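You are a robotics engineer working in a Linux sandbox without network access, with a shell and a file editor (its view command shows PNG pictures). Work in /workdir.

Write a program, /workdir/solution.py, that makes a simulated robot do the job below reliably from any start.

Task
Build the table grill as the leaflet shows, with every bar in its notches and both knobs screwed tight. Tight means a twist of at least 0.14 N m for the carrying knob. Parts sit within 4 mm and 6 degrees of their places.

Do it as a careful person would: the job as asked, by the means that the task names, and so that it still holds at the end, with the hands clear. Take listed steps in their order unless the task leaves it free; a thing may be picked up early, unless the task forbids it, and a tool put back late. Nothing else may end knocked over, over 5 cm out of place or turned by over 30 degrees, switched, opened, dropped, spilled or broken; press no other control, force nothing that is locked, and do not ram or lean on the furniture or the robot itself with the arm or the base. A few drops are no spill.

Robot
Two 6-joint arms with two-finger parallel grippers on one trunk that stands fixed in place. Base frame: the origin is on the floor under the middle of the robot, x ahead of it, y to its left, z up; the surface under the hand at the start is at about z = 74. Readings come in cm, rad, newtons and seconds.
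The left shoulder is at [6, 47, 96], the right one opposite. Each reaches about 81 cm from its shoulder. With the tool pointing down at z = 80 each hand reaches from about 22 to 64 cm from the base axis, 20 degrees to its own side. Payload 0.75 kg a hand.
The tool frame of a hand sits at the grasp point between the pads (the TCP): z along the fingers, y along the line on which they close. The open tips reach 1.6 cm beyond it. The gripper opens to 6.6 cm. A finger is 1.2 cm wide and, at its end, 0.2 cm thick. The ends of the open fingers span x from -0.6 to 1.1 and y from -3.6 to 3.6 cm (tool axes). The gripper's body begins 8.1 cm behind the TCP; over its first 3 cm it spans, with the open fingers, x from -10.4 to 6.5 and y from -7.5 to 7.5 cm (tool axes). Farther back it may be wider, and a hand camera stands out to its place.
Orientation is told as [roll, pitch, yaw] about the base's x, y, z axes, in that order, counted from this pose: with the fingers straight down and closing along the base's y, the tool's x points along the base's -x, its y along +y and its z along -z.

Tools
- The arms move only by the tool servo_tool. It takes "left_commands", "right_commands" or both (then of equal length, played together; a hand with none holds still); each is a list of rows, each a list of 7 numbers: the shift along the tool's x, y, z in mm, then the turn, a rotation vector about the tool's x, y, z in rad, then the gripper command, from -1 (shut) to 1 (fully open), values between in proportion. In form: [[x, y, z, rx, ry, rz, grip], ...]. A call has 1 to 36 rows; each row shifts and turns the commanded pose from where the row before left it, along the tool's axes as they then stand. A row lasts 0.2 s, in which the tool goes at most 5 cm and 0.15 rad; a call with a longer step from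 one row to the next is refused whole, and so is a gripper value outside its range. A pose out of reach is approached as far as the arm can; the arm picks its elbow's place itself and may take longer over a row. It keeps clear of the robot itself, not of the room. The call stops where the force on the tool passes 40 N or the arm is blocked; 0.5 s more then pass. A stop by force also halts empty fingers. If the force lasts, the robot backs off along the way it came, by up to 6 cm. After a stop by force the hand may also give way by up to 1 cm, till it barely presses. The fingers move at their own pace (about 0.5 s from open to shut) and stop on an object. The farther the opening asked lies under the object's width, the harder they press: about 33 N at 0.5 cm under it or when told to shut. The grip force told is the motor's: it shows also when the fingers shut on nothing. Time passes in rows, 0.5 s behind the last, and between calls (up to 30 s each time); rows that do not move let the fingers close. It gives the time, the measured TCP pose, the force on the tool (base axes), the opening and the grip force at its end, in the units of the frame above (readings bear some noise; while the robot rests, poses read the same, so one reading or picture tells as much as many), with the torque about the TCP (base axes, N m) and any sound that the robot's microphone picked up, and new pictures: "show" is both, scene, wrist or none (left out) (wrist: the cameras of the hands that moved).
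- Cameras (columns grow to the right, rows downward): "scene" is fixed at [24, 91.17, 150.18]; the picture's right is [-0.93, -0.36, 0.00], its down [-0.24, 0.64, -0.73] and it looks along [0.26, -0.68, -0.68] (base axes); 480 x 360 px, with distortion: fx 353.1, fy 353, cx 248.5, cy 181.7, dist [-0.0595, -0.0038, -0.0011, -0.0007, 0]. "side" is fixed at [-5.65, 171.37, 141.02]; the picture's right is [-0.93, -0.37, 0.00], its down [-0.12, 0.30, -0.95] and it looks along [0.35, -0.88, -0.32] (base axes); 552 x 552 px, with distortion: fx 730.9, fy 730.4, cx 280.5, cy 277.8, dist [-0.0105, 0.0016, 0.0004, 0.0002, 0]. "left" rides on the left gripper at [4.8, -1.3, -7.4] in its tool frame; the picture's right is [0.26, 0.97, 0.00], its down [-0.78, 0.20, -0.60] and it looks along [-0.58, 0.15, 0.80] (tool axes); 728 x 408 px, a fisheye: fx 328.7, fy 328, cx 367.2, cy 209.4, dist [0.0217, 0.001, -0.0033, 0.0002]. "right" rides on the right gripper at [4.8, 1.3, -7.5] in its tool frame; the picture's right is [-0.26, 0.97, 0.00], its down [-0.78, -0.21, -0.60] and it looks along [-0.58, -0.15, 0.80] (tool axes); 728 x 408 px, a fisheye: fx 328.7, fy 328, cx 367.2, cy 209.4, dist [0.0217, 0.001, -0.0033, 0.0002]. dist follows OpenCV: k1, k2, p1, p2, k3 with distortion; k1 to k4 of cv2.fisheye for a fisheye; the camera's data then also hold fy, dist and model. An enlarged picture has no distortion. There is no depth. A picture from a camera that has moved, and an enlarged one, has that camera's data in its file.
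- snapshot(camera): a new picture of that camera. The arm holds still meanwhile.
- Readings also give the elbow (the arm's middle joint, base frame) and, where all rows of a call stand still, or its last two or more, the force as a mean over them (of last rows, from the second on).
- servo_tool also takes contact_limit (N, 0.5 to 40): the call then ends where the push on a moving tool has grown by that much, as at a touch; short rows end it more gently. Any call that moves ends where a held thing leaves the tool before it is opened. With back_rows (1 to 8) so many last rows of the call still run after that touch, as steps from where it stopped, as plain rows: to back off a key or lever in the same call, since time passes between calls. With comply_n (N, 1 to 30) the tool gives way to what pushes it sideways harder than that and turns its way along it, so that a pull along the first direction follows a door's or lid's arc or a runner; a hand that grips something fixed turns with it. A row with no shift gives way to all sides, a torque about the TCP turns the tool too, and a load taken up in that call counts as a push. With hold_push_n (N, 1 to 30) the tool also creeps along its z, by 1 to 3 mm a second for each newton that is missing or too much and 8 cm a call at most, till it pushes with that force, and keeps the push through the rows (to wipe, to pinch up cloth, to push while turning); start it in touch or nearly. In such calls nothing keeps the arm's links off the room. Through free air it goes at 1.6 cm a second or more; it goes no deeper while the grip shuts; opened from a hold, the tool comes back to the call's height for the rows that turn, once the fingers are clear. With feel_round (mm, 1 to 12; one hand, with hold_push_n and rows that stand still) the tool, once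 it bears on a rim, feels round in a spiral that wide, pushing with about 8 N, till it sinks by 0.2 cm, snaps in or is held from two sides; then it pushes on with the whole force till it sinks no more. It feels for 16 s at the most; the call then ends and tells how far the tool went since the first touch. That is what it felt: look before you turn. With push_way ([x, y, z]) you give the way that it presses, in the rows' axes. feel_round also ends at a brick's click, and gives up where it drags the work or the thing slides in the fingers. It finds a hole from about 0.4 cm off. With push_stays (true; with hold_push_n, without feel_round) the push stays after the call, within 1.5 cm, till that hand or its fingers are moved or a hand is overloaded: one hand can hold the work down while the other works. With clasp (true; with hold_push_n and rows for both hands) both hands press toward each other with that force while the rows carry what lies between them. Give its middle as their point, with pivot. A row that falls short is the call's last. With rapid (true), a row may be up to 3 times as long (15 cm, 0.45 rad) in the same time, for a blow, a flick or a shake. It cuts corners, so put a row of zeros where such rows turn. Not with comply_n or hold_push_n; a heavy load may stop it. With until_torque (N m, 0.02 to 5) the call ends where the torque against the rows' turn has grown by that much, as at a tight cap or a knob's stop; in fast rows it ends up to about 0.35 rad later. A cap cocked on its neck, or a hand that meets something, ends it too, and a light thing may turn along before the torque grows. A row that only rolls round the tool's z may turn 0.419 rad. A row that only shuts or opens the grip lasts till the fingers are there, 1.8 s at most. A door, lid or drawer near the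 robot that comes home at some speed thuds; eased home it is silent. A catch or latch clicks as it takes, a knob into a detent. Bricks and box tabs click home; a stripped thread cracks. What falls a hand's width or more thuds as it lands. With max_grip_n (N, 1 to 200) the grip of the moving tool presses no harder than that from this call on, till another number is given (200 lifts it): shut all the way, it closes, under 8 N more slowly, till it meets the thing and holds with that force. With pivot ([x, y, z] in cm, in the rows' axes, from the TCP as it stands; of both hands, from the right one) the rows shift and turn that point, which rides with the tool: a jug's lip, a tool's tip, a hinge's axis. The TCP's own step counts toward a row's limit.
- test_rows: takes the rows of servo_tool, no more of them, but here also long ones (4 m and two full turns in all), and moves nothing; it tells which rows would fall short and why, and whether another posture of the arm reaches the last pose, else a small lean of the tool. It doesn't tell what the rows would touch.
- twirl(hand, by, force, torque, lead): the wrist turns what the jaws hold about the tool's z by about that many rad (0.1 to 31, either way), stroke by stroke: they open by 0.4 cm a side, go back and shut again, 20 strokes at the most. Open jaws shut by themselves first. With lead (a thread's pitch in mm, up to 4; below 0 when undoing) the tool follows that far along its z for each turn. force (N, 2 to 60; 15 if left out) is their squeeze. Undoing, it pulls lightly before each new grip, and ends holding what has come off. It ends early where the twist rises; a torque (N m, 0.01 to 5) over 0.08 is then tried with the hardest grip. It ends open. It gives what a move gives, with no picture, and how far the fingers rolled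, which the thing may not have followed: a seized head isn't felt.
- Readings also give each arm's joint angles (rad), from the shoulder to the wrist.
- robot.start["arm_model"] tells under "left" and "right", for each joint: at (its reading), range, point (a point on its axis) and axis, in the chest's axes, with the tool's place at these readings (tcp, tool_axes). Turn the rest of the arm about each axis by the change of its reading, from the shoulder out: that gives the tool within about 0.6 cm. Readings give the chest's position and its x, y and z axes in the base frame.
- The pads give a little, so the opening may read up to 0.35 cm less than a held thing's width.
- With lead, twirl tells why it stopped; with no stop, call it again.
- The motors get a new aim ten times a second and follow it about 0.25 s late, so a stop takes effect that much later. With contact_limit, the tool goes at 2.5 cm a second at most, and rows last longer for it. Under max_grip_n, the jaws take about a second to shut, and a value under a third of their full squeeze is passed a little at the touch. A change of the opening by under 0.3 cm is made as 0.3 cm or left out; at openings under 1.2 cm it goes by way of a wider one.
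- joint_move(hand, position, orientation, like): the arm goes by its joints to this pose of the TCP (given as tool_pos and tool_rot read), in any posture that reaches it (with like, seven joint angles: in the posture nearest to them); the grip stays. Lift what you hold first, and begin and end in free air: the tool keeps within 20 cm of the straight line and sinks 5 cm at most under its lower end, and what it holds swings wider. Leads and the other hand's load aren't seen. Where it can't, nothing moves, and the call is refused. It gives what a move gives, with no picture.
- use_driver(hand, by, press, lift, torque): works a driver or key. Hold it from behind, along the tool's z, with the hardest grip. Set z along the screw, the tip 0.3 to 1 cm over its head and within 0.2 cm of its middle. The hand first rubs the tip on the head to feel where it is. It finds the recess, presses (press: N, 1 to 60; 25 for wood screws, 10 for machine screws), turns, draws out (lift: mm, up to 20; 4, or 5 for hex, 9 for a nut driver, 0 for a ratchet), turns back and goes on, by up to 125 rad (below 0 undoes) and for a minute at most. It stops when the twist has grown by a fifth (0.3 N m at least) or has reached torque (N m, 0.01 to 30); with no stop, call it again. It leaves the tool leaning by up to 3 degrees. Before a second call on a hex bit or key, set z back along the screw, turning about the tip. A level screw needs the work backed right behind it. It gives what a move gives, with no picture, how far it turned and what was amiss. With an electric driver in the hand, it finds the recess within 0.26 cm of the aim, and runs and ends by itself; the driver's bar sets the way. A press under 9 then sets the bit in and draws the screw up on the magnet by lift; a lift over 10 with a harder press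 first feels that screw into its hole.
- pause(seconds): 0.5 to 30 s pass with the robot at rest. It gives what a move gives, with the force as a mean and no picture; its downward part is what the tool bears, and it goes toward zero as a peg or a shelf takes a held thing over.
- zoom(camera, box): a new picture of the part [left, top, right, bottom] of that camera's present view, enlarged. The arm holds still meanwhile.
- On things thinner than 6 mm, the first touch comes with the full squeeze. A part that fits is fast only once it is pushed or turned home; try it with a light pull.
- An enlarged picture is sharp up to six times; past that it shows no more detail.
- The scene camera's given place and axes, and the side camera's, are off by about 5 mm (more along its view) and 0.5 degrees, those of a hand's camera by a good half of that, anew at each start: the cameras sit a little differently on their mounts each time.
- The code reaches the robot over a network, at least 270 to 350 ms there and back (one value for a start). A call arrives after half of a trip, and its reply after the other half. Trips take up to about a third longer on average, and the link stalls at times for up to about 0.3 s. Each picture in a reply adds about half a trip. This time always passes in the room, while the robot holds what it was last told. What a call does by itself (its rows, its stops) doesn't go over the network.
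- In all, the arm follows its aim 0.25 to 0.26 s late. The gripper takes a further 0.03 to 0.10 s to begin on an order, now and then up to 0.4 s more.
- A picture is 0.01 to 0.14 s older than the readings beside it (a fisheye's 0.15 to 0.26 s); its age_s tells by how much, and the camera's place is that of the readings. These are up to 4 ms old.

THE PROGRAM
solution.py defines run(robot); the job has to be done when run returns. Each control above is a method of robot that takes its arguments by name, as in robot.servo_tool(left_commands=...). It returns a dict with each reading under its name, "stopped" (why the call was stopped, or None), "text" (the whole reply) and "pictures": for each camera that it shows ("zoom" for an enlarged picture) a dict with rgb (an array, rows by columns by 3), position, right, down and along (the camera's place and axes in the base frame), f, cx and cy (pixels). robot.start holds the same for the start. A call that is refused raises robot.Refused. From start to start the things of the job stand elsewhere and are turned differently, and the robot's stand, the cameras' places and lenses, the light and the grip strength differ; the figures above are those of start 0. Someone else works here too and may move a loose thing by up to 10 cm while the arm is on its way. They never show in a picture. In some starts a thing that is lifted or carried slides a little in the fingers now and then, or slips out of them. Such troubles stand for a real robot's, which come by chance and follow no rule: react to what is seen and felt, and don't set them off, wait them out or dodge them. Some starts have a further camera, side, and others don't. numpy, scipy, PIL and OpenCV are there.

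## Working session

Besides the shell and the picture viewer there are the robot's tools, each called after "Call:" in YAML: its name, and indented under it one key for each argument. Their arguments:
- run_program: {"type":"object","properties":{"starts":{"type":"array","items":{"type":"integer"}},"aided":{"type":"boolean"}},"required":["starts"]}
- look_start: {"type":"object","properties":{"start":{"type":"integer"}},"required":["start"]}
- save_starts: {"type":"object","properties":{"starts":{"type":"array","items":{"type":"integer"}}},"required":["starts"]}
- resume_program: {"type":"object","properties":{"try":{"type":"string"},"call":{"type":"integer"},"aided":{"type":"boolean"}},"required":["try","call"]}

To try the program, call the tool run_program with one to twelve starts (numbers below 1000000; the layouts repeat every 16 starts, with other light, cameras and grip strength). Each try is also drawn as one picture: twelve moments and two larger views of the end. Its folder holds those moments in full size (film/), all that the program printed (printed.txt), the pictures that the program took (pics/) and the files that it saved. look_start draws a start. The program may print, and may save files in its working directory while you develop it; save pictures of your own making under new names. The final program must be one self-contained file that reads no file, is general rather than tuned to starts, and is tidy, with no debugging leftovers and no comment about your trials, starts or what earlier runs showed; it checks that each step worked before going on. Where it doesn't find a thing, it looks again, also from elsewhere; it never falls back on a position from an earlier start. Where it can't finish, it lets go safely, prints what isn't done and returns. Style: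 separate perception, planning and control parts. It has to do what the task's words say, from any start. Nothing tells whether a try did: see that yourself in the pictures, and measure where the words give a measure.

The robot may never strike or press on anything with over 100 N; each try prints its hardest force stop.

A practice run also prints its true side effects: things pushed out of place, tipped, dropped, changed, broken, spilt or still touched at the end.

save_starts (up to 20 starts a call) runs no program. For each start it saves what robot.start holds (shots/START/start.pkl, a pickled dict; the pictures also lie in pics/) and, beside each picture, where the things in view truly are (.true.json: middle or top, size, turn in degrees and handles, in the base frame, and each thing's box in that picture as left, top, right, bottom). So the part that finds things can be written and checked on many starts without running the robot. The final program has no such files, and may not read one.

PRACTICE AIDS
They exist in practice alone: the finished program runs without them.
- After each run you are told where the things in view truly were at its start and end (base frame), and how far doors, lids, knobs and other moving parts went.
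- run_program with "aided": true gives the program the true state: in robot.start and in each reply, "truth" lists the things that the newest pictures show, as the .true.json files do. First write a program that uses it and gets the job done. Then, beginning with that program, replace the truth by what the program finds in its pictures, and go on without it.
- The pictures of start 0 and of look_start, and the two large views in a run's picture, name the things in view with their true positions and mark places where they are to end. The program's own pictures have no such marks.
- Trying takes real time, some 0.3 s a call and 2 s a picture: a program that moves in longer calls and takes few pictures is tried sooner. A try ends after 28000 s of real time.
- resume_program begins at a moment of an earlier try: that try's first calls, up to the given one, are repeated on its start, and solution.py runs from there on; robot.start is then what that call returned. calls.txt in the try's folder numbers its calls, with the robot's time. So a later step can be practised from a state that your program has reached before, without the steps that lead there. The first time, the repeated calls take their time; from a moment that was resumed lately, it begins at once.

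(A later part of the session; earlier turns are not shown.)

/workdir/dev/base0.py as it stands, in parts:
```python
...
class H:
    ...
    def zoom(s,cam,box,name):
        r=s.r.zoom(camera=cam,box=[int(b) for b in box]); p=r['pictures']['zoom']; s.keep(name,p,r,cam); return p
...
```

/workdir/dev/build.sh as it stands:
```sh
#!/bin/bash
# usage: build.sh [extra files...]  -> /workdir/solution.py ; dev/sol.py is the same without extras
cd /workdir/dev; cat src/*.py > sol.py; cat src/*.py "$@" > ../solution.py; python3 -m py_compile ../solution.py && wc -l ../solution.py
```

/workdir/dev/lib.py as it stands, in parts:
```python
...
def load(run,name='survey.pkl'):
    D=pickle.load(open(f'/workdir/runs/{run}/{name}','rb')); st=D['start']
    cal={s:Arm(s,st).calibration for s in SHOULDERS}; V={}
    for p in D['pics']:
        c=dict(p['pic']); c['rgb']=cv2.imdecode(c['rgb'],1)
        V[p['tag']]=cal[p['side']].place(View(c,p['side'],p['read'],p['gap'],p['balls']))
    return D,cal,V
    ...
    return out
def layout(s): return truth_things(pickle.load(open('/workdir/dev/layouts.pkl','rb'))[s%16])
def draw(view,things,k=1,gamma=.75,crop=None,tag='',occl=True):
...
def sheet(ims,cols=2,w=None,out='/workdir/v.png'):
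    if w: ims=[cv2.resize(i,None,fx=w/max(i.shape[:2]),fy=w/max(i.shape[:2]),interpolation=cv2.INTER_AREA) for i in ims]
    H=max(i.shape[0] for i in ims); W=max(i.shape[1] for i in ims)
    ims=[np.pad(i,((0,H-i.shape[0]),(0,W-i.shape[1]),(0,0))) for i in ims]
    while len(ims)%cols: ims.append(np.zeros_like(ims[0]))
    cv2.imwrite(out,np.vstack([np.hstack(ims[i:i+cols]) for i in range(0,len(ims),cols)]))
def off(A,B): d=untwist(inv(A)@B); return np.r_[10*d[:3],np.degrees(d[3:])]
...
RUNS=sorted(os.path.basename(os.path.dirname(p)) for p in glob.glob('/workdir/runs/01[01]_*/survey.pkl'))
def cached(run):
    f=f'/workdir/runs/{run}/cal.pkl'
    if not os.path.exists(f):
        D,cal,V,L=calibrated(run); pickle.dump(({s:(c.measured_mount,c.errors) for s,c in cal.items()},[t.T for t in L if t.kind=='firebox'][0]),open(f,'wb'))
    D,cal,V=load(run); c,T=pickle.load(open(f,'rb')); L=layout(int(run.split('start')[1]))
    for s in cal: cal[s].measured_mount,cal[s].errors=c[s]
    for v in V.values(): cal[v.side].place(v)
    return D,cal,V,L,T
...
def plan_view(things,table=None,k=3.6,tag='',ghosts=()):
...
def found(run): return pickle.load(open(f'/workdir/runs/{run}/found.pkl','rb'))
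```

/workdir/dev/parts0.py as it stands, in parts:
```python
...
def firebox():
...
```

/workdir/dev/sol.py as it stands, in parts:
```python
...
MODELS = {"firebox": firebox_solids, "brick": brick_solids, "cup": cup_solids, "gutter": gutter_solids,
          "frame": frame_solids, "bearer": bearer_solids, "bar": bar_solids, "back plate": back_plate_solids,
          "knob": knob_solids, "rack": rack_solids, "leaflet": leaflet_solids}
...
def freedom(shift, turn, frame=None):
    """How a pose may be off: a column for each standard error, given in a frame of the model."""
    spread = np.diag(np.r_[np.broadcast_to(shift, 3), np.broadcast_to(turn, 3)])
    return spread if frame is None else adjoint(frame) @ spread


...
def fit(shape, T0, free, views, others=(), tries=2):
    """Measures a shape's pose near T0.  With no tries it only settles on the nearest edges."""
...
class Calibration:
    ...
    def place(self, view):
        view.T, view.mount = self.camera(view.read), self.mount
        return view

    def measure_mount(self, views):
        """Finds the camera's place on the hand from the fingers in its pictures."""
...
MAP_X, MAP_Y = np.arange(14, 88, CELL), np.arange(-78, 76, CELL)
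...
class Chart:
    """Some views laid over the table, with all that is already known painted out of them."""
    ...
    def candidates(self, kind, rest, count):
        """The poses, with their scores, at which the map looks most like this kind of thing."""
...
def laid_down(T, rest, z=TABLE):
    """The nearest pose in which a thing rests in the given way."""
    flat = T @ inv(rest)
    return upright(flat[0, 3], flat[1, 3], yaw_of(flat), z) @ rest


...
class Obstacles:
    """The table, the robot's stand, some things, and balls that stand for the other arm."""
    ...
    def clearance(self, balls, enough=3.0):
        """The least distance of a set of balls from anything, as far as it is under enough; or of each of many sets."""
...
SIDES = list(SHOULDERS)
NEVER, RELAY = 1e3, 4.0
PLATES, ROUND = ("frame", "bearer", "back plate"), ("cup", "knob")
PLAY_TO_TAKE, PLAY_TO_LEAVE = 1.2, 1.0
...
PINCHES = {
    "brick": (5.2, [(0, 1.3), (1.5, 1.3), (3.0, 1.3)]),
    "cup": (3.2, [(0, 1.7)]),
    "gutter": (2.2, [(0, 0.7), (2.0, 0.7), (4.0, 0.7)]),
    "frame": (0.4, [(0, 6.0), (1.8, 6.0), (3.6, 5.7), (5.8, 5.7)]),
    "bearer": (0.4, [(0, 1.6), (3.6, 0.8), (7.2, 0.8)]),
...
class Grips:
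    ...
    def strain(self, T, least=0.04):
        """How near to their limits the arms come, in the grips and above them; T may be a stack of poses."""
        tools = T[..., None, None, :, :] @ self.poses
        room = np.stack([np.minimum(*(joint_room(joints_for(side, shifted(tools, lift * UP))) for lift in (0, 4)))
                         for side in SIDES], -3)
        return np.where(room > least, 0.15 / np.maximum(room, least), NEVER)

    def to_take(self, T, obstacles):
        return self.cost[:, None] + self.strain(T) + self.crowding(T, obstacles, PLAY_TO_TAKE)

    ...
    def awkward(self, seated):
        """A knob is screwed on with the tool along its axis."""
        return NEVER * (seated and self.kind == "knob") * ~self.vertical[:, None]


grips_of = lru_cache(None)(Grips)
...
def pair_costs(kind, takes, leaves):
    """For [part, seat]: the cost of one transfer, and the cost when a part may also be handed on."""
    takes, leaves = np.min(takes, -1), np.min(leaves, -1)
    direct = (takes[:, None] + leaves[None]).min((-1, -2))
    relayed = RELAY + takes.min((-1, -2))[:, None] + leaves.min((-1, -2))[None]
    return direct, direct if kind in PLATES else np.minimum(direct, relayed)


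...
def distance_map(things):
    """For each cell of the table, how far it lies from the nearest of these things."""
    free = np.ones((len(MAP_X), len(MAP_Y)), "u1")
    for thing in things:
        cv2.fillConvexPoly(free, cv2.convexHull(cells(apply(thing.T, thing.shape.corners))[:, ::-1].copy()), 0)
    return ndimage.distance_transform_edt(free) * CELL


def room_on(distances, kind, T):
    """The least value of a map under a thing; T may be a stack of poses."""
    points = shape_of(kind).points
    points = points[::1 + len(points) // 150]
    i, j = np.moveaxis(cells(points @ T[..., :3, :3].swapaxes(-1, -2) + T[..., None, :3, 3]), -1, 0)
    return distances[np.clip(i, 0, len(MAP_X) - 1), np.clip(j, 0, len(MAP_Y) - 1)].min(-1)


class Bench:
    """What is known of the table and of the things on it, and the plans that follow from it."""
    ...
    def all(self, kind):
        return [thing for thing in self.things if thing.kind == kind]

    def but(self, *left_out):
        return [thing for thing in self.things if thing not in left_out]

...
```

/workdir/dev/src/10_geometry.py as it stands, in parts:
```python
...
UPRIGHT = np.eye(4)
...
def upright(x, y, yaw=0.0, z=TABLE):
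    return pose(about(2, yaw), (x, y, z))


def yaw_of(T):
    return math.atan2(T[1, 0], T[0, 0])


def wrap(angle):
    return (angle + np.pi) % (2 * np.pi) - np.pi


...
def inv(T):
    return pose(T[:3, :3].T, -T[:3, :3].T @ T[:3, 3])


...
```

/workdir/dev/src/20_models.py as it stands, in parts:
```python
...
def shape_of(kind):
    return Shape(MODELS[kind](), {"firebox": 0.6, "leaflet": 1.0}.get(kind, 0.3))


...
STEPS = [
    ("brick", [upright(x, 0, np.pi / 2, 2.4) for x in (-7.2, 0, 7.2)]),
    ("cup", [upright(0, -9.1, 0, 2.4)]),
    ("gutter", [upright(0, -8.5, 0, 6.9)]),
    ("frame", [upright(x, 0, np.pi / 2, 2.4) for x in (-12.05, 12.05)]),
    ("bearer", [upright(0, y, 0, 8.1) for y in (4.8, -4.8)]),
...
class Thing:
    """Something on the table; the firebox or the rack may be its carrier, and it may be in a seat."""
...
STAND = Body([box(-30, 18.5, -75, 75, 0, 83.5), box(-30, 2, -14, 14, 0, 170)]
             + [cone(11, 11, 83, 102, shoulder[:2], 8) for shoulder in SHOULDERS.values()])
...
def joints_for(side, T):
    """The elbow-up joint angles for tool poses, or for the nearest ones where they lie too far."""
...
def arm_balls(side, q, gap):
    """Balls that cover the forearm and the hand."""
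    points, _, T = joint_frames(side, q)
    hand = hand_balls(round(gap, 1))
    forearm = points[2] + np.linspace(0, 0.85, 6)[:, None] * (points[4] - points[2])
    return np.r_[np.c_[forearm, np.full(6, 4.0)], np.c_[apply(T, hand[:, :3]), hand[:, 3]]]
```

```bash
cd /workdir/dev && export OMP_NUM_THREADS=1 && cat > src/62_drag.py <<'EOF'


# ======================================================================================
# Planning: where the firebox is to stand so that the arms reach all its seats, and how
# both hands drag it there
# ======================================================================================

@dataclass
class Drag:
    """The poses that the firebox passes, each hand's row among its grips, and what lies in the way."""
    path: np.ndarray
    rows: dict
    in_the_way: list


@lru_cache(None)
def seat_crowding():
    """For each kind and seat, what the grill built so far adds to the cost of each grip."""
    F = upright(100, 0)
    built, costs = [Thing("firebox", F)], {}
    for kind, seats in STEPS:
        grips, new = grips_of(kind), [Thing(kind, F @ seat) for seat in seats]
        built += new
        costs[kind] = [grips.crowding(part.T, Obstacles([thing for thing in built if thing is not part]), PLAY_TO_LEAVE)
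                       + grips.awkward(True) for part in new]
    return costs


def seat_costs(kind, poses):
    """The costs of leaving a part, by [pose of the firebox, seat], with some reach to spare."""
    return np.stack([grips_of(kind).strain(poses @ seat, 0.12) + crowding
                     for seat, crowding in zip(dict(STEPS)[kind], seat_crowding()[kind])], 1)


def building_costs(bench, poses):
    """For each pose of the firebox, what all the transfers would cost."""
    total, kinds = np.zeros(len(poses)), ["firebox"] + [kind for kind, _ in STEPS]
    for kind in sorted(kinds[1:], key=lambda kind: kind not in PLATES):
        later = Obstacles([thing for thing in bench.things if thing.kind not in kinds[:kinds.index(kind) + 1]])
        takes = [grips_of(kind).to_take(part.T, later) for part in bench.all(kind)]
        takes = [take if take.min() < NEVER else 0 * take for take in takes]
        alive = np.flatnonzero(total < NEVER)
        for n, leaves in zip(alive, seat_costs(kind, poses[alive]) if takes else ()):
            costs = pair_costs(kind, takes, leaves)[1]
            total[n] += costs[linear_sum_assignment(costs)].sum()
    return total


def drag_paths(A, B):
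    """Some ways over the table from one pose to another: straight, or bowed, and turning early or late."""
    a, b, turn = A[:2, 3], B[:2, 3], wrap(yaw_of(B) - yaw_of(A))
    steps = np.linspace(0, 1, 3 + int(max(np.linalg.norm(b - a), 14 * abs(turn)) / 1.5))
    for bow, power in itertools.product(((0, 0), (0, 3), (-3, 0), (0, -3), (0, 6)), (1.0, 2.5, 0.5)):
        yield np.array([upright(*(a + t * (b - a) + 4 * t * (1 - t) * np.array(bow)), yaw_of(A) + turn * t ** power) for t in steps])


def handles_for(path, obstacles):
    """The rows of two grips, far enough apart, in which the hands can take the firebox along a path."""
    grips = grips_of("firebox")
    costs = (grips.cost[:, None] + grips.strain(path, 0.1).max(0))[..., 0]
    if costs.min(1).max() < NEVER:
        costs += np.max([grips.crowding(T, obstacles, PLAY_TO_TAKE)[:, 0] for T in path[[0, len(path) // 2, -1]]], 0)
        tips = grips.poses[:, 0, :3, 3]
        apart = np.linalg.norm(tips[:, None] - tips, axis=2)
        costs = costs[0, :, None] + costs[1] + 0.1 * np.maximum(24 - apart, 0) + 0.3 * np.linalg.norm(
            tips[:, None, :2] + tips[:, :2], axis=2) / 2 + NEVER * (apart < 15)
        for rows in itertools.islice(zip(*np.unravel_index(np.argsort(costs, axis=None), costs.shape)), 40):
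            left, right = ([arm_balls(side, joints_for(side, T @ grips.poses[row, 0]), 3.0) for T in path[::3]]
                           for side, row in zip(SIDES, rows))
            if costs[rows] < NEVER and all(Obstacles([], a).clearance(b) > 0.5 for a, b in zip(left, right)):
                return dict(zip(SIDES, rows))
    return None


def plan_drag(bench):
    """The drag that makes the building easiest, or None where the firebox had best stay."""
    start = laid_down(bench.firebox.T, UPRIGHT)
    loose = [thing for thing in bench.things if thing.kind in PINCHES and thing.carrier is None]
    fixed = [thing for thing in bench.but(bench.firebox, *loose) if thing.carrier is not bench.firebox]
    free = np.minimum(bench.table + 1.0, distance_map(fixed))
    distances = [distance_map([thing]) for thing in loose]
    poses = np.array([upright(x, y, yaw_of(start) + turn) for x, y, turn in itertools.product(
        range(28, 52, 2), range(-14, 13, 2), np.radians(np.arange(-108, 109, 12)))])
    poses = poses[room_on(free, "firebox", poses) > 2.0]
    efforts = [1.0 + 0.05 * np.linalg.norm(T[:3, 3] - start[:3, 3]) + abs(wrap(yaw_of(T) - yaw_of(start))) for T in poses]
    costs = building_costs(bench, poses) + efforts
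    least = costs + sum(RELAY * (room_on(distance, "firebox", poses) < 1.5) for distance in distances)
    best, plan = building_costs(bench, start[None])[0], None
    for n in np.argsort(least)[:200]:
        for path in drag_paths(start, poses[n]) if least[n] < min(best, NEVER) else ():
            def too_near(distance):
                room = room_on(distance, "firebox", path)
                return room.min() < min(1.5, room[0] - 0.1)
            in_the_way = [thing for thing, distance in zip(loose, distances) if too_near(distance)]
            cost = costs[n] + RELAY * len(in_the_way)
            if cost < best and not too_near(free):
                rows = handles_for(path, Obstacles(bench.but(bench.firebox, *in_the_way)))
                if rows:
                    best, plan = cost, Drag(path, rows, in_the_way)
    return plan
EOF
./build.sh; cat > p2.py <<'EOF'
from lib import *
ims=[]
for run in RUNS:
    b=Bench(*found(run)); t0=time.time(); d=plan_drag(b); F=b.firebox.T; c0=building_costs(b,F[None])[0]
    if d:
        T=d.path[-1]; g=grips_of('firebox')
        print(run,'c0 %.0f -> %.1f'%(c0,building_costs(b,T[None])[0]),F[:2,3],'%.0f'%np.degrees(yaw_of(F)),'->',T[:2,3],'%.0f'%np.degrees(yaw_of(T)),[t.kind for t in d.in_the_way],[g.poses[r,0,:2,3].round(1).tolist() for r in d.rows.values()],'%.0fs'%(time.time()-t0))
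    else: print(run,'stay',c0,'%.0fs'%(time.time()-t0))
    ims.append(plan_view(b.things,b.table,tag=run,ghosts=[Thing('firebox',d.path[-1])] if d else []))
sheet(ims,4)
EOF
python3 p2.py
```

```text
1495 ../solution.py
010_start3 c0 1001 -> 25.1 [41.65 -1.99] -89 -> [32.  2.] -77 ['brick', 'knob'] [[-11.8, -4.6], [11.8, 4.6]] 3s
010_start4 c0 1002 -> 34.1 [55.94 -5.1 ] -87 -> [38. -6.] -99 ['brick', 'knob', 'knob'] [[-11.8, -2.6], [11.8, 2.0]] 2s
011_start16 stay 1002.1217796035727 1s
011_start17 c0 1001 -> 24.7 [45.94 -5.93] -93 -> [34. -8.] -177 ['brick', 'knob'] [[-11.8, -4.6], [7.9, 7.7]] 4s
011_start18 c0 1001 -> 34.7 [50.54 -6.58] -93 -> [34. -6.] -93 ['cup', 'knob'] [[-11.8, -4.4], [11.8, 4.3]] 3s
011_start19 c0 1001 -> 25.5 [41.8  -1.94] -89 -> [32.  2.] -77 ['brick', 'knob'] [[-11.8, -4.6], [11.8, 4.6]] 2s
011_start21 c0 1002 -> 36.0 [55.76 -0.12] -88 -> [38. -2.] -88 ['cup', 'knob', 'knob'] [[-11.8, 1.8], [11.8, -2.4]] 1s
011_start23 c0 1001 -> 40.7 [40.94  4.46] -93 -> [36.  4.] -69 [] [[-11.8, 2.3], [11.8, -2.1]] 1s
011_start24 c0 1055 -> 31.2 [ 50.33 -11.02] -87 -> [ 36. -14.] -159 ['cup', 'knob'] [[-11.8, -4.6], [11.8, 4.3]] 4s
011_start25 c0 1002 -> 31.6 [50.46 -3.51] -99 -> [36. -6.] -15 ['cup', 'knob'] [[-11.8, -0.7], [11.8, 0.1]] 3s
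011_start26 c0 1001 -> 27.9 [47.14 -4.46] -177 -> [ 36. -10.] -177 ['cup', 'knob'] [[8.9, -6.8], [-7.8, 7.7]] 3s
011_start27 c0 1010 -> 32.1 [ 54.29 -10.87] -86 -> [40. -4.] -86 ['brick', 'cup', 'knob'] [[-9.4, -6.8], [11.8, 4.0]] 3s
011_start30 stay 1002.0561596606613 1s
011_start31 c0 1002 -> 32.5 [44.37  2.64] 2 -> [36. -6.] -22 ['cup', 'knob'] [[7.6, 7.7], [-8.9, -6.8]] 2s
```

View /workdir/v.png

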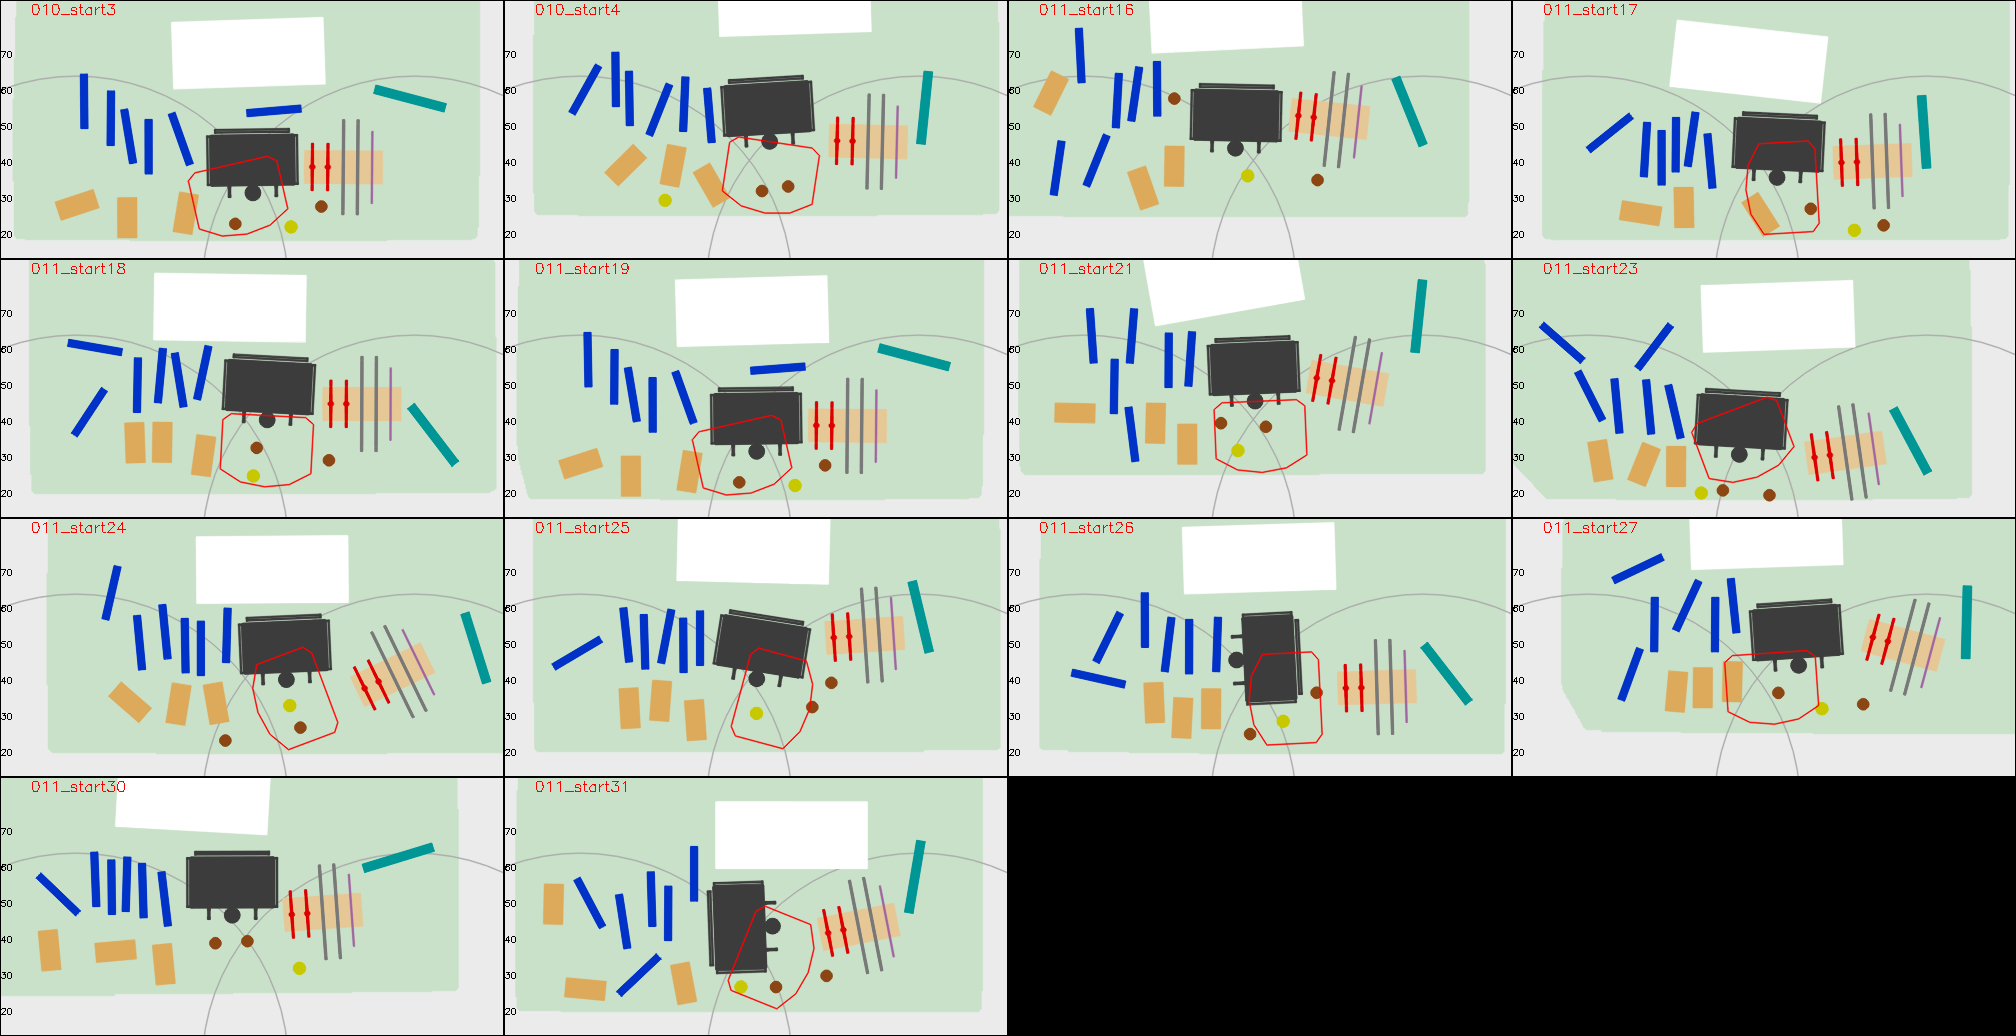

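```bash
cd /workdir/dev && export OMP_NUM_THREADS=1 && cat > p3.py <<'EOF'
from lib import *
import sol
for run in sys.argv[1:]:
    bench=Bench(*found(run)); kinds=["firebox"] + [kind for kind, _ in STEPS]
    fixed=[t for t in bench.things if t.kind in('rack','leaflet') or t.carrier]
    free=distance_map(fixed)
    for x in (34,36,38):
      print(run,'x',x)
      for y in range(-8,7,2):
        row=[]
        for yaw in range(-180,1,15):
            T=upright(x,y,np.radians(yaw))[None]; bad=''; tot=0
            for kind in kinds[1:]:
                later = Obstacles([thing for thing in bench.things if thing.kind not in kinds[:kinds.index(kind) + 1]])
                key=(run,kind); C=globals().setdefault('C',{})
                if key not in C: C[key]=[grips_of(kind).to_take(part.T, later) for part in bench.all(kind)]
                takes=[take if take.min() < NEVER else 0 * take for take in C[key]]
                c=pair_costs(kind,takes,seat_costs(kind,T)[0])[1]; c=c[linear_sum_assignment(c)].sum(); tot+=c
                if c>=NEVER: bad+={'brick':'i','cup':'c','gutter':'g','frame':'F','bearer':'B','bar':'r','back plate':'P','knob':'k'}[kind]
            row.append((bad or '%.0f'%tot)+('#' if room_on(free,'firebox',T)[0]<2 else ''))
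        print('%3d'%y,*['%6s'%r for r in row])
EOF
python3 p3.py 011_start16 011_start30
```

```text
011_start16 x 34
 -8    30#     k#     k#     Fk      F    36#    41#    48#    48#    45#    38#    34#    30#
 -6     k#     k#      k     Fk      F     F#    38#     44    48#    45#    40#     31     k#
 -4     k#      k      k      F      F      F     36     40    45#      P      P     29     k#
 -2      k      k     Fk      F      F      F     35     37     42      P      P     Pk      k
  0      k      k      F      F      F      F      F     35     39      P     BP     Pk      k
  2      k      k      F      F      F      F      F     35     39     BP    BPk    BPk      k
  4      k     30      F      F      F      F      F     31      P     BP    BPk    BPk     Pk
  6     Bk      F      F      F      F      F      F      F      P    BPk    BPk    BPk    BPk
011_start16 x 36
 -8     k#     k#     k#     Fk    Fk#    37#    45#    48#    49#    48#    42#    37#     k#
 -6     k#     k#    Fk#     Fk     F#     F#    38#    45#    49#     P#     P#    35#     k#
 -4     k#     k#     Fk     Fk      F      F     37    42#    46#     P#      P     k#     k#
 -2     k#      k     Fk      F      F      F      F    38#    43#      P     BP    Pk#     k#
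  0      k      k     Fk      F      F      F      F     38     40     BP    BPk     Pk      k
  2      k      k      F      F      F      F      F     36      P     BP    BPk    BPk     Pk
  4      k     Fk      F      F      F      F      F      F      P    BPk    BPk    BPk     Pk
  6     Bk      F      F      F      F      F      F      F     BP    BPk    BPk    BPk    BPk
011_start16 x 38
 -8     k#     k#    Fk#    Fk#    Fk#    40#    45#    49#    53#     P#    47#    39#     k#
 -6     k#     k#    Fk#     Fk    Fk#     F#    40#    46#    50#     P#     P#     k#     k#
 -4     k#     k#     Fk     Fk      F     F#    39#    46#    50#     P#     P#     k#     k#
 -2     k#      k     Fk     Fk      F      F     F#    39#     P#    BP#   BPk#    Pk#     k#
  0     k#      k     Fk      F      F      F     F#    39#      P     BP   BPk#   BPk#      k
  2      k     Fk     Fk      F      F      F      F     37      P    BPk    BPk    BPk     Pk
  4      k     Fk      F      F      F      F      F      F     BP    BPk    BPk    BPk     Pk
  6     Bk     Fk      F      F      F      F      F      F    BPk    BPk    BPk    BPk    BPk
011_start30 x 34
 -8    32#     k#     k#    Fk#     F#    34#    38#    46#    46#    43#    37#    33#    31#
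 -6     k#     k#     k#    Fk#     F#     F#    36#    42#    46#    43#    38#    29#     k#
 -4     k#     k#      k      F      F     F#    34#    37#    42#     P#     P#    28#     k#
 -2     k#      k     Fk      F      F     F#    34#    35#    40#     P#     P#    Pk#     k#
  0      k      k      F      F      F      F     F#    34#     37      P    BP#    Pk#      k
  2      k      k      F      F      F      F      F     34     38     BP    BPk    BPk      k
  4      k     28      F      F      F      F      F     30      P     BP    BPk    BPk     Pk
  6     Bk      F      F      F      F      F      F      F      P    BPk    BPk    BPk    BPk
011_start30 x 36
 -8     k#     k#     k#    Fk#    Fk#    36#    43#    46#    47#    45#    39#    35#     k#
 -6     k#     k#    Fk#    Fk#     F#     F#    37#    43#    46#     P#     P#    34#     k#
 -4     k#     k#    Fk#    Fk#     F#     F#    35#    40#    44#     P#     P#     k#     k#
 -2     k#      k     Fk      F     F#     F#     F#    37#    41#     P#    BP#    Pk#     k#
  0      k      k     Fk      F      F     F#     F#    37#    39#    BP#   BPk#    Pk#     k#
  2      k      k      F      F      F      F     F#     35      P     BP   BPk#    BPk     Pk
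  4      k     Fk      F      F      F      F      F      F      P    BPk    BPk    BPk     Pk
  6     Bk      F      F      F      F      F      F      F     BP    BPk    BPk    BPk    BPk
011_start30 x 38
 -8     k#     k#    Fk#    Fk#    Fk#    38#    44#    47#    51#     P#    47#    38#     k#
 -6     k#     k#    Fk#    Fk#    Fk#     F#    38#    44#    48#     P#     P#     k#     k#
 -4     k#     k#    Fk#    Fk#     F#     F#    38#    44#    49#     P#     P#     k#     k#
 -2     k#     k#     Fk    Fk#     F#     F#     F#    38#     P#    BP#   BPk#    Pk#     k#
  0      k      k     Fk      F     F#     F#     F#    38#     P#    BP#   BPk#   BPk#     k#
  2      k     Fk     Fk      F      F     F#     F#     37     P#   BPk#   BPk#    BPk     Pk
  4      k     Fk      F      F      F      F      F      F     BP    BPk    BPk    BPk     Pk
  6     Bk     Fk      F      F      F      F      F     FP    BPk    BPk    BPk    BPk    BPk
```

```bash
cd /workdir/dev && export OMP_NUM_THREADS=1 && cat > ed.py <<'EOF'
def sub(f,a,b):
    f='/workdir/dev/'+(f if '/' in f or f.endswith('.py') else [p for p in __import__('glob').glob('src/%s*.py'%f,root_dir='/workdir/dev')][0])
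    s=open(f).read(); assert s.count(a)==1,(f,s.count(a),a); open(f,'w').write(s.replace(a,b))
EOF
python3 - <<'EOF'
from ed import sub
sub('60','''def room_on(distances, kind, T):
    """The least value of a map under a thing; T may be a stack of poses."""
    points = shape_of(kind).points
''','''def room_on(distances, kind, T, below=99.0):
    """The least value of a map under a thing, or under its lowest part; T may be a stack of poses."""
    points = shape_of(kind).points
    points = points[points[:, 2] < below]
''')
sub('62','''    free = np.minimum(bench.table + 1.0, distance_map(fixed))
''','''    free = np.minimum(MAP_X[:, None] - STAND.high[0], distance_map(fixed))
''')
sub('62','''    poses = poses[room_on(free, "firebox", poses) > 2.0]
''','''    poses = poses[(room_on(free, "firebox", poses) > 2.0) & (room_on(bench.table, "firebox", poses, 1.0) > 2.5)]
''')
sub('62','''    costs = building_costs(bench, poses) + efforts
''','''    costs = building_costs(bench, poses) + efforts + 2.0 * (room_on(bench.table, "firebox", poses) < 0.5)
''')
sub('62','''            if cost < best and not too_near(free):''','''            if cost < best and not too_near(free) and room_on(bench.table, "firebox", path, 1.0).min() > 2.5:''')
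sub('60','np.arange(-50 if kind == "firebox" else 0, 51, 10)','np.arange(-60 if kind == "firebox" else 0, 61, 10)')
EOF
./build.sh; python3 p2.py
```

```text
1496 ../solution.py
010_start3 c0 1001 -> 25.1 [41.65 -1.99] -89 -> [32.  2.] -77 ['brick', 'knob'] [[-11.8, -4.6], [11.8, 4.6]] 4s
010_start4 c0 1002 -> 34.1 [55.94 -5.1 ] -87 -> [38. -6.] -99 ['brick', 'knob', 'knob'] [[-11.8, -2.6], [11.8, 2.0]] 3s
011_start16 stay 1002.1217796035727 1s
011_start17 c0 1001 -> 24.7 [45.94 -5.93] -93 -> [34. -8.] -177 ['brick', 'knob'] [[-11.8, -4.6], [7.9, 7.7]] 4s
011_start18 c0 1001 -> 34.7 [50.54 -6.58] -93 -> [34. -6.] -93 ['cup', 'knob'] [[-11.8, -4.4], [11.8, 4.3]] 3s
011_start19 c0 1001 -> 25.5 [41.8  -1.94] -89 -> [32.  2.] -77 ['brick', 'knob'] [[-11.8, -4.6], [11.8, 4.6]] 2s
011_start21 c0 1002 -> 36.0 [55.76 -0.12] -88 -> [38. -2.] -88 ['cup', 'knob', 'knob'] [[-11.8, 1.8], [11.8, -2.4]] 1s
011_start23 c0 1001 -> 40.7 [40.94  4.46] -93 -> [36.  4.] -69 [] [[-11.8, 2.3], [11.8, -2.1]] 2s
011_start24 c0 1055 -> 31.2 [ 50.33 -11.02] -87 -> [ 36. -14.] -159 ['cup', 'knob'] [[-11.8, -4.6], [11.8, 4.3]] 5s
011_start25 c0 1002 -> 34.6 [50.46 -3.51] -99 -> [34. -2.] -87 ['cup', 'knob'] [[-11.8, -2.4], [11.8, 2.3]] 4s
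011_start26 c0 1001 -> 27.9 [47.14 -4.46] -177 -> [ 36. -10.] -177 ['cup', 'knob'] [[8.9, -6.8], [-7.8, 7.7]] 4s
011_start27 c0 1010 -> 30.7 [ 54.29 -10.87] -86 -> [38. -4.] -86 ['brick', 'cup', 'knob'] [[-9.4, -6.8], [11.8, 4.0]] 4s
011_start30 stay 1002.0561596606613 1s
011_start31 c0 1002 -> 33.9 [44.37  2.64] 2 -> [32. -4.] 86 ['cup', 'knob'] [[7.3, 7.7], [-8.9, -6.8]] 2s
```

```bash
cd /workdir/dev && export OMP_NUM_THREADS=1 && cat > p4.py <<'EOF'
from lib import *
for run in sys.argv[1:]:
    bench=Bench(*found(run)); start=bench.firebox.T; g=grips_of('firebox')
    loose = [thing for thing in bench.things if thing.kind in PINCHES and thing.carrier is None]
    fixed = [thing for thing in bench.but(bench.firebox, *loose) if thing.carrier is not bench.firebox]
    free = distance_map(fixed)
    for tg in ((36,2,-75),(36,0,-75),(38,2,-75)):
      B=upright(tg[0],tg[1],np.radians(tg[2])); print(run,tg,building_costs(bench,B[None]),room_on(bench.table,'firebox',B,1.),room_on(free,'firebox',B))
      for path in list(drag_paths(start,B))[:6]:
        r=room_on(free,'firebox',path); ob=Obstacles(fixed)
        costs = (g.cost[:, None] + g.strain(path, 0.1).max(0))[..., 0]; cr=np.max([g.crowding(T, ob, PLAY_TO_TAKE)[:, 0] for T in path[[0, len(path) // 2, -1]]], 0)
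        print(r[0].round(1),r.min().round(1),(costs<NEVER).sum(1),(costs+cr<NEVER).sum(1),handles_for(path,ob), g.poses[(costs+cr)[1]<NEVER,0,:2,3][:3].round(1).tolist())
EOF
python3 p4.py 011_start16 011_start30
```

```text
011_start16 (36, 2, -75) [35.74] 1.0499999999999998 3.7858288392371886
2.4 1.6 [64 39] [49 26] {'left': np.int64(42), 'right': np.int64(173)} [[11.8, -0.9], [11.8, -3.1], [11.8, -1.4]]
2.4 1.0 [64 39] [49 29] {'left': np.int64(42), 'right': np.int64(173)} [[11.8, -0.9], [11.8, -3.1], [11.8, -1.4]]
2.4 1.8 [64 39] [49 24] {'left': np.int64(42), 'right': np.int64(173)} [[11.8, -0.9], [11.8, -3.1], [11.8, -1.4]]
2.4 2.4 [64 39] [49 31] {'left': np.int64(42), 'right': np.int64(173)} [[11.8, -0.9], [11.8, -3.1], [11.8, -1.4]]
2.4 2.4 [64 39] [49 31] {'left': np.int64(42), 'right': np.int64(173)} [[11.8, -0.9], [11.8, -3.1], [11.8, -1.4]]
2.4 2.4 [64 39] [49 31] {'left': np.int64(42), 'right': np.int64(173)} [[11.8, -0.9], [11.8, -3.1], [11.8, -1.4]]
011_start16 (36, 0, -75) [38.35] 1.0499999999999998 2.347871376374779
2.4 0.4 [64 39] [49 25] {'left': np.int64(42), 'right': np.int64(173)} [[11.8, -0.9], [11.8, -3.1], [11.8, -1.4]]
2.4 0.0 [64 39] [49 28] {'left': np.int64(42), 'right': np.int64(173)} [[11.8, -0.9], [11.8, -3.1], [11.8, -1.4]]
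2.4 0.7 [64 39] [49 22] {'left': np.int64(42), 'right': np.int64(173)} [[11.8, -0.9], [11.8, -3.1], [11.8, -1.4]]
2.4 2.3 [64 39] [49 31] {'left': np.int64(42), 'right': np.int64(173)} [[11.8, -0.9], [11.8, -3.1], [11.8, -1.4]]
2.4 2.2 [64 39] [49 31] {'left': np.int64(42), 'right': np.int64(173)} [[11.8, -0.9], [11.8, -3.1], [11.8, -1.4]]
2.4 2.2 [64 39] [49 31] {'left': np.int64(42), 'right': np.int64(173)} [[11.8, -0.9], [11.8, -3.1], [11.8, -1.4]]
011_start16 (38, 2, -75) [37.02] 3.15 2.733587386567329
2.4 1.4 [64 39] [55 26] {'left': np.int64(42), 'right': np.int64(173)} [[11.8, -0.9], [11.8, -3.1], [11.8, -1.4]]
2.4 1.0 [64 39] [55 29] {'left': np.int64(42), 'right': np.int64(173)} [[11.8, -0.9], [11.8, -3.1], [11.8, -1.4]]
2.4 1.6 [64 39] [55 23] {'left': np.int64(42), 'right': np.int64(173)} [[11.8, -0.9], [11.8, -3.1], [11.8, -1.4]]
2.4 2.4 [64 39] [55 34] {'left': np.int64(42), 'right': np.int64(173)} [[11.8, -0.9], [11.8, -3.1], [11.8, -1.4]]
2.4 2.4 [64 39] [55 34] {'left': np.int64(42), 'right': np.int64(173)} [[11.8, -0.9], [11.8, -3.1], [11.8, -1.4]]
2.4 2.4 [64 39] [55 34] {'left': np.int64(42), 'right': np.int64(173)} [[11.8, -0.9], [11.8, -3.1], [11.8, -1.4]]
011_start30 (36, 2, -75) [34.9] 1.0499999999999998 2.4499999999999997
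1.4 0.7 [53 32] [37  1] {'left': np.int64(32), 'right': np.int64(449)} [[9.7, -6.8]]
1.4 1.0 [53 32] [37  1] {'left': np.int64(32), 'right': np.int64(449)} [[9.7, -6.8]]
1.4 0.7 [53 32] [37  1] {'left': np.int64(32), 'right': np.int64(449)} [[9.7, -6.8]]
1.4 1.4 [53 32] [37  6] {'left': np.int64(40), 'right': np.int64(174)} [[11.8, -0.4], [11.8, -2.4], [11.8, -3.1]]
1.4 1.4 [52 32] [37  6] {'left': np.int64(40), 'right': np.int64(174)} [[11.8, -0.4], [11.8, -2.4], [11.8, -3.1]]
1.4 1.4 [53 32] [37  6] {'left': np.int64(40), 'right': np.int64(174)} [[11.8, -0.4], [11.8, -2.4], [11.8, -3.1]]
011_start30 (36, 0, -75) [36.9] 1.0499999999999998 0.35
1.4 0.0 [53 32] [37  1] {'left': np.int64(32), 'right': np.int64(449)} [[9.7, -6.8]]
1.4 0.0 [53 32] [37  1] {'left': np.int64(32), 'right': np.int64(449)} [[9.7, -6.8]]
1.4 0.0 [53 32] [37  1] {'left': np.int64(32), 'right': np.int64(449)} [[9.7, -6.8]]
1.4 0.4 [53 32] [37  6] {'left': np.int64(40), 'right': np.int64(174)} [[11.8, -0.4], [11.8, -2.4], [11.8, -3.1]]
1.4 0.4 [53 32] [37  6] {'left': np.int64(40), 'right': np.int64(174)} [[11.8, -0.4], [11.8, -2.4], [11.8, -3.1]]
1.4 0.4 [53 32] [37  6] {'left': np.int64(40), 'right': np.int64(174)} [[11.8, -0.4], [11.8, -2.4], [11.8, -3.1]]
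011_start30 (38, 2, -75) [36.77] 3.15 2.0999999999999996
1.4 0.7 [53 32] [43  1] {'left': np.int64(32), 'right': np.int64(449)} [[9.7, -6.8]]
1.4 1.0 [53 32] [43  1] {'left': np.int64(32), 'right': np.int64(449)} [[9.7, -6.8]]
1.4 0.4 [53 32] [43  1] {'left': np.int64(32), 'right': np.int64(449)} [[9.7, -6.8]]
1.4 1.4 [53 32] [43  6] {'left': np.int64(40), 'right': np.int64(174)} [[11.8, -0.4], [11.8, -2.4], [11.8, -3.1]]
1.4 1.4 [52 32] [43  6] {'left': np.int64(40), 'right': np.int64(174)} [[11.8, -0.4], [11.8, -2.4], [11.8, -3.1]]
1.4 1.4 [53 32] [43  6] {'left': np.int64(40), 'right': np.int64(174)} [[11.8, -0.4], [11.8, -2.4], [11.8, -3.1]]
```

```bash
cd /workdir/dev && export OMP_NUM_THREADS=1 && python3 - <<'EOF'
from lib import *
D=pickle.load(open('/workdir/runs/010_start3/survey.pkl','rb'))
for p in D['pics']:
    if p['tag'].lstrip('Z') in('knob0','gut0'): print(p['tag'],{k:(np.round(v,3).tolist() if k!='model' and k!='rgb' and not isinstance(v,str) else v if k!='rgb' else cv2.imdecode(v,1).shape) for k,v in p['pic'].items() if k in('rgb','along','right','f','cx','cy','position')})
print([k for k in D['start']]); print(D['start']['truth'][:2])
# first sight from uncalibrated views
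def first_sight(views):
    chart=Chart(views,[],table=np.full((len(MAP_X),len(MAP_Y)),9.0)); shape=shape_of('firebox'); out=[]
    for (score,T),flip in itertools.product(chart.candidates('firebox',UPRIGHT,3),(0,np.pi)):
        T=T@upright(0,0,flip,0); v=views[-1]
        out.append((score,fit(shape,T,np.c_[freedom([1.2,1.2,.4],[.02,.02,.08]),freedom(.1,.015,inv(T)@v.T)],[v],tries=2)))
    return out
for run in RUNS:
    D,cal,V=load(run); T0=cached(run)[4]; row=[]
    for side in cal:
        vs=[v for k,v in V.items() if v.side==side and k[0]=='S']; cal[side].measure_mount(vs[:4]); [cal[side].place(v) for v in vs]
        t0=time.time(); o=first_sight(vs[3:]); o.sort(key=lambda p:-p[1].share-p[0])
        row.append('%s %.2f/%.2f (%.2f/%.2f) %s %.1fs'%(side,o[0][0],o[0][1].share,o[1][0],o[1][1].share,off(T0,o[0][1].T).round(0),time.time()-t0))
    print(run,*row)
EOF
```

```text
['stopped', 'text', 'clock', 'left_tool_pos', 'left_tool_rot', 'left_force', 'left_ft_torque', 'left_finger_gap', 'left_grip_force', 'left_joint angles', 'left_elbow', 'right_tool_pos', 'right_tool_rot', 'right_force', 'right_ft_torque', 'right_finger_gap', 'right_grip_force', 'right_joint angles', 'right_elbow', 'chest position', 'chest axes', 'truth', 'pictures', 'arm_model']
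[{'name': 'grill firebox', 'centre': [40.6, -1.7, 78.1], 'size': [25.2, 19.8, 8.2], 'yaw': -89.0, 'tilt': 0, 'foot_top_z': [74.0, 82.2]}, {'name': 'fire brick', 'centre': [28.8, 47.0, 75.3], 'size': [5.2, 11.0, 2.6], 'yaw': -161.0, 'tilt': 0, 'foot_top_z': [74.0, 76.6]}]
010_start3 left 0.85/0.50 (0.85/0.43) [-16.  -8.  -3.  -2.   1.   2.] 2.9s right 0.72/0.62 (0.72/0.55) [ 3.  1. -2.  0. -0. -2.] 2.3s
010_start4 left 0.67/0.55 (0.67/0.49) [ -1. -11.  -3.  -2.  -1.   1.] 2.1s right 0.72/0.55 (0.72/0.50) [ 12. -10.  -5.  -1.  -1.  -1.] 2.1s
011_start16 left 0.71/0.60 (0.71/0.52) [-6. 10.  4.  1.  0.  1.] 2.3s right 0.67/0.63 (0.67/0.52) [ 2.  3. -2. -1.  0. -3.] 2.2s
011_start17 left 0.68/0.51 (0.68/0.44) [ -4. -12.  -3.  -1.   0.  -2.] 2.3s right 0.72/0.54 (0.72/0.49) [ 7. -7. -0. -1. -0. -3.] 2.5s
011_start18 left 0.62/0.61 (0.62/0.48) [-13.  18.  -0.   2.   2.   1.] 2.2s right 0.73/0.58 (0.73/0.53) [-8. -4. -1. -1.  1. -0.] 2.0s
011_start19 left 0.82/0.56 (0.76/0.55) [-16. -11.  -4.  -2.   0.   2.] 2.3s right 0.68/0.59 (0.68/0.53) [ 3. -0. -2. -0. -1. -2.] 2.3s
011_start21 left 0.77/0.56 (0.77/0.45) [-0. -9. -4. -2. -1.  1.] 2.3s right 0.60/0.61 (0.60/0.60) [ 7. 11.  5.  2. -2.  2.] 2.3s
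011_start23 left 0.84/0.55 (0.84/0.47) [-6.  1. -2.  1.  0.  3.] 2.3s right 0.70/0.58 (0.70/0.50) [-8. -6.  2. -0.  1.  3.] 2.3s
011_start24 left 0.68/0.55 (0.68/0.49) [-11.   4.  -2.  -1.   0.   3.] 2.3s right 0.76/0.61 (0.76/0.55) [10.  4.  2.  1. -1. -2.] 2.2s
011_start25 left 0.59/0.50 (0.59/0.49) [-4. 18.  5.  3.  1. -4.] 2.3s right 0.76/0.58 (0.76/0.54) [30.  9. -0.  1. -2. -1.] 2.2s
011_start26 left 0.76/0.63 (0.76/0.52) [ -2. -10.  -2.  -0.  -1.   1.] 2.3s right 0.74/0.56 (0.74/0.48) [  1. -28.  -3.  -2.  -0.   1.] 2.3s
011_start27 left 0.66/0.55 (0.66/0.47) [-18.   0.  -5.  -0.   2.  -1.] 2.4s right 0.82/0.60 (0.82/0.48) [-15. -11.  -6.  -1.   1.   1.] 2.3s
011_start30 left 0.70/0.61 (0.70/0.55) [-5. -0.  3.  0.  0.  2.] 2.3s right 0.69/0.51 (0.69/0.45) [33.  8. -2.  1. -1.  1.] 2.4s
011_start31 left 0.80/0.59 (0.80/0.49) [ 1.  3. -0.  0. -0.  1.] 2.1s right 0.68/0.62 (0.68/0.56) [ -2. -13.  -6.  -1.   1.  -4.] 2.1s
```

```bash
cd /workdir/dev && export OMP_NUM_THREADS=1 && python3 - <<'EOF'
from lib import *
for run in ('011_start19','012_start35'):
  D=pickle.load(open(f'/workdir/runs/{run}/survey.pkl','rb'))
  for p in D['pics']:
    if p['tag'].lstrip('Z') in('knob0','gut0'): print(p['tag'],{k:(np.round(v,3).tolist() if k!='rgb' else cv2.imdecode(v,1).shape) for k,v in p['pic'].items() if k in('rgb','along','right','f','cx','cy')})
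print(D['start']['text'][:600])
EOF
grep -h "zoom" ../runs/00[5-9]*/calls.txt | head -5; ls ../runs/007_start3/pics | head -20
```

```text
clock: 0.0
left_tool_pos: [27.42, 9.53, 107.74]
left_tool_rot: [0.011, 0.005, -0.002]
left_force: [-0.9, -0.4, -0.3]
left_ft_torque: [0.03, 0.01, 0.03]
left_finger_gap: 6.59
left_grip_force: 0.0
left_joint angles: [1.051, 0.269, 0.0, 1.155, 0.0, 1.73, 1.049]
left_elbow: [12.81, 35.11, 123.29]
right_tool_pos: [31.9, -15.46, 102.95]
right_tool_rot: [-0.009, 0.009, 0.0]
right_force: [0.6, 0.4, -0.3]
right_ft_torque: [-0.02, 0.0, 0.0]
right_finger_gap: 6.59
right_grip_force: 0.0
right_joint angles: [0.883, 0.176, 0.0, 1.447, 0.002, 1.532, 0.883]
right_elbow: [13.08, -38.39, 124.52]
chest position:
5 6.8 s zoom
6 7.4 s zoom
7 8.0 s zoom
11 12.8 s zoom
12 13.5 s zoom
000_left.json
000_left.png
000_right.json
000_right.png
000_scene.json
000_scene.png
000_side.json
000_side.png
005_left.json
005_left.png
006_zoom.json
006_zoom.png
008_left.json
008_left.png
010_left.json
010_left.png
013_left.json
013_left.png
015_left.json
015_left.png
```

```bash
cd /workdir/runs/007_start3/pics && python3 -c "
import json,glob,cv2
for f in ['005_left','006_zoom']+[g[:-5] for g in sorted(glob.glob('*zoom.json'))[1:3]]:
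    j=json.load(open(f+'.json')); print(f,cv2.imread(f+'.png').shape,{k:j[k] for k in j if k in('along','right','f','cx','cy','position')})
"; grep -n "zoom" ../solution.py | head
```

```text
005_left (408, 728, 3) {'position': [32.29, 1.91, 100.57], 'right': [-0.0465, 0.9753, -0.2158], 'along': [0.3754, -0.1831, -0.9086], 'f': 328.7, 'cx': 367.2, 'cy': 209.4}
006_zoom (728, 728, 3) {'position': [32.29, 1.91, 100.57], 'right': [-0.0465, 0.9753, -0.2158], 'along': [0.3754, -0.1831, -0.9086], 'f': 449.8, 'cx': 371.6, 'cy': 376.9}
093_zoom (728, 728, 3) {'position': [42.28, 60.75, 93.27], 'right': [-0.2486, 0.9657, 0.0754], 'along': [0.3309, 0.1578, -0.9304], 'f': 687.8, 'cx': 372.8, 'cy': 362.2}
096_zoom (728, 728, 3) {'position': [42.32, 60.81, 93.28], 'right': [-0.2471, 0.9659, 0.0771], 'along': [0.3274, 0.1582, -0.9315], 'f': 687.8, 'cx': 372.8, 'cy': 362.2}
51:    def zoom(s,cam,box,name):
52:        r=s.r.zoom(camera=cam,box=[int(b) for b in box]); p=r['pictures']['zoom']; s.keep(name,p,r,cam); return p
53:    def zoomat(s,h,X,half,name):
56:        return s.zoom(h,[u-half,v-half,u+half,v+half],name)
84:    h.snap('left','S00'); print('t',time.time()-t0); h.zoom('left',[164,4,564,404],'Z00'); print('t',time.time()-t0)
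94:            h.snap(hand,'%sf%+.1f'%(hand[0],g)); h.zoom(hand,[214,60,514,360],'%sz%+.1f'%(hand[0],g))
96:    h.go('right',[30,-12,98],[0,0,0]); h.go('left',[33,18,100],[-1.0,0,0]); h.zoomat('left',[30,-12,106],110,'H1')
97:    h.go('right',[30,-12,98],[0,0,1.57]); h.zoomat('left',[30,-12,106],110,'H2')
```

```bash
cd /workdir/dev && python3 - <<'EOF'
from lib import *
D=pickle.load(open(f'/workdir/runs/013_start3/survey.pkl','rb'))
for p in D['pics'][:2]: print(p['tag'],{k:(np.round(v,3).tolist() if k!='rgb' else cv2.imdecode(v,1).shape) for k,v in p['pic'].items() if k in('rgb','along','right','f','cx','cy')})
EOF
sed -n 1,30p ../runs/013_start3/calls.txt; ls ../runs/013_start3/pics
```

```text
H0 {'right': [0.913, 0.357, 0.196], 'along': [0.38, -0.92, -0.094], 'f': 328.7, 'cx': 367.2, 'cy': 209.4, 'rgb': (408, 728, 3)}
Z0 {'right': [0.913, 0.357, 0.196], 'along': [0.38, -0.92, -0.094], 'f': 765.7, 'cx': 379.7, 'cy': 270.1, 'rgb': (728, 728, 3)}
1 3.3 s servo_tool
2 5.0 s servo_tool
3 10.0 s servo_tool
4 14.5 s servo_tool
5 14.9 s snapshot
6 15.5 s zoom
7 20.0 s servo_tool
8 20.4 s snapshot
9 20.9 s zoom
10 25.6 s servo_tool
11 25.9 s snapshot
12 26.5 s zoom
000_left.json
000_left.png
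000_right.json
000_right.png
000_scene.json
000_scene.png
000_side.json
000_side.png
007_left.json
007_left.png
008_zoom.json
008_zoom.png
011_left.json
011_left.png
012_zoom.json
012_zoom.png
015_left.json
015_left.png
016_zoom.json
016_zoom.png
```

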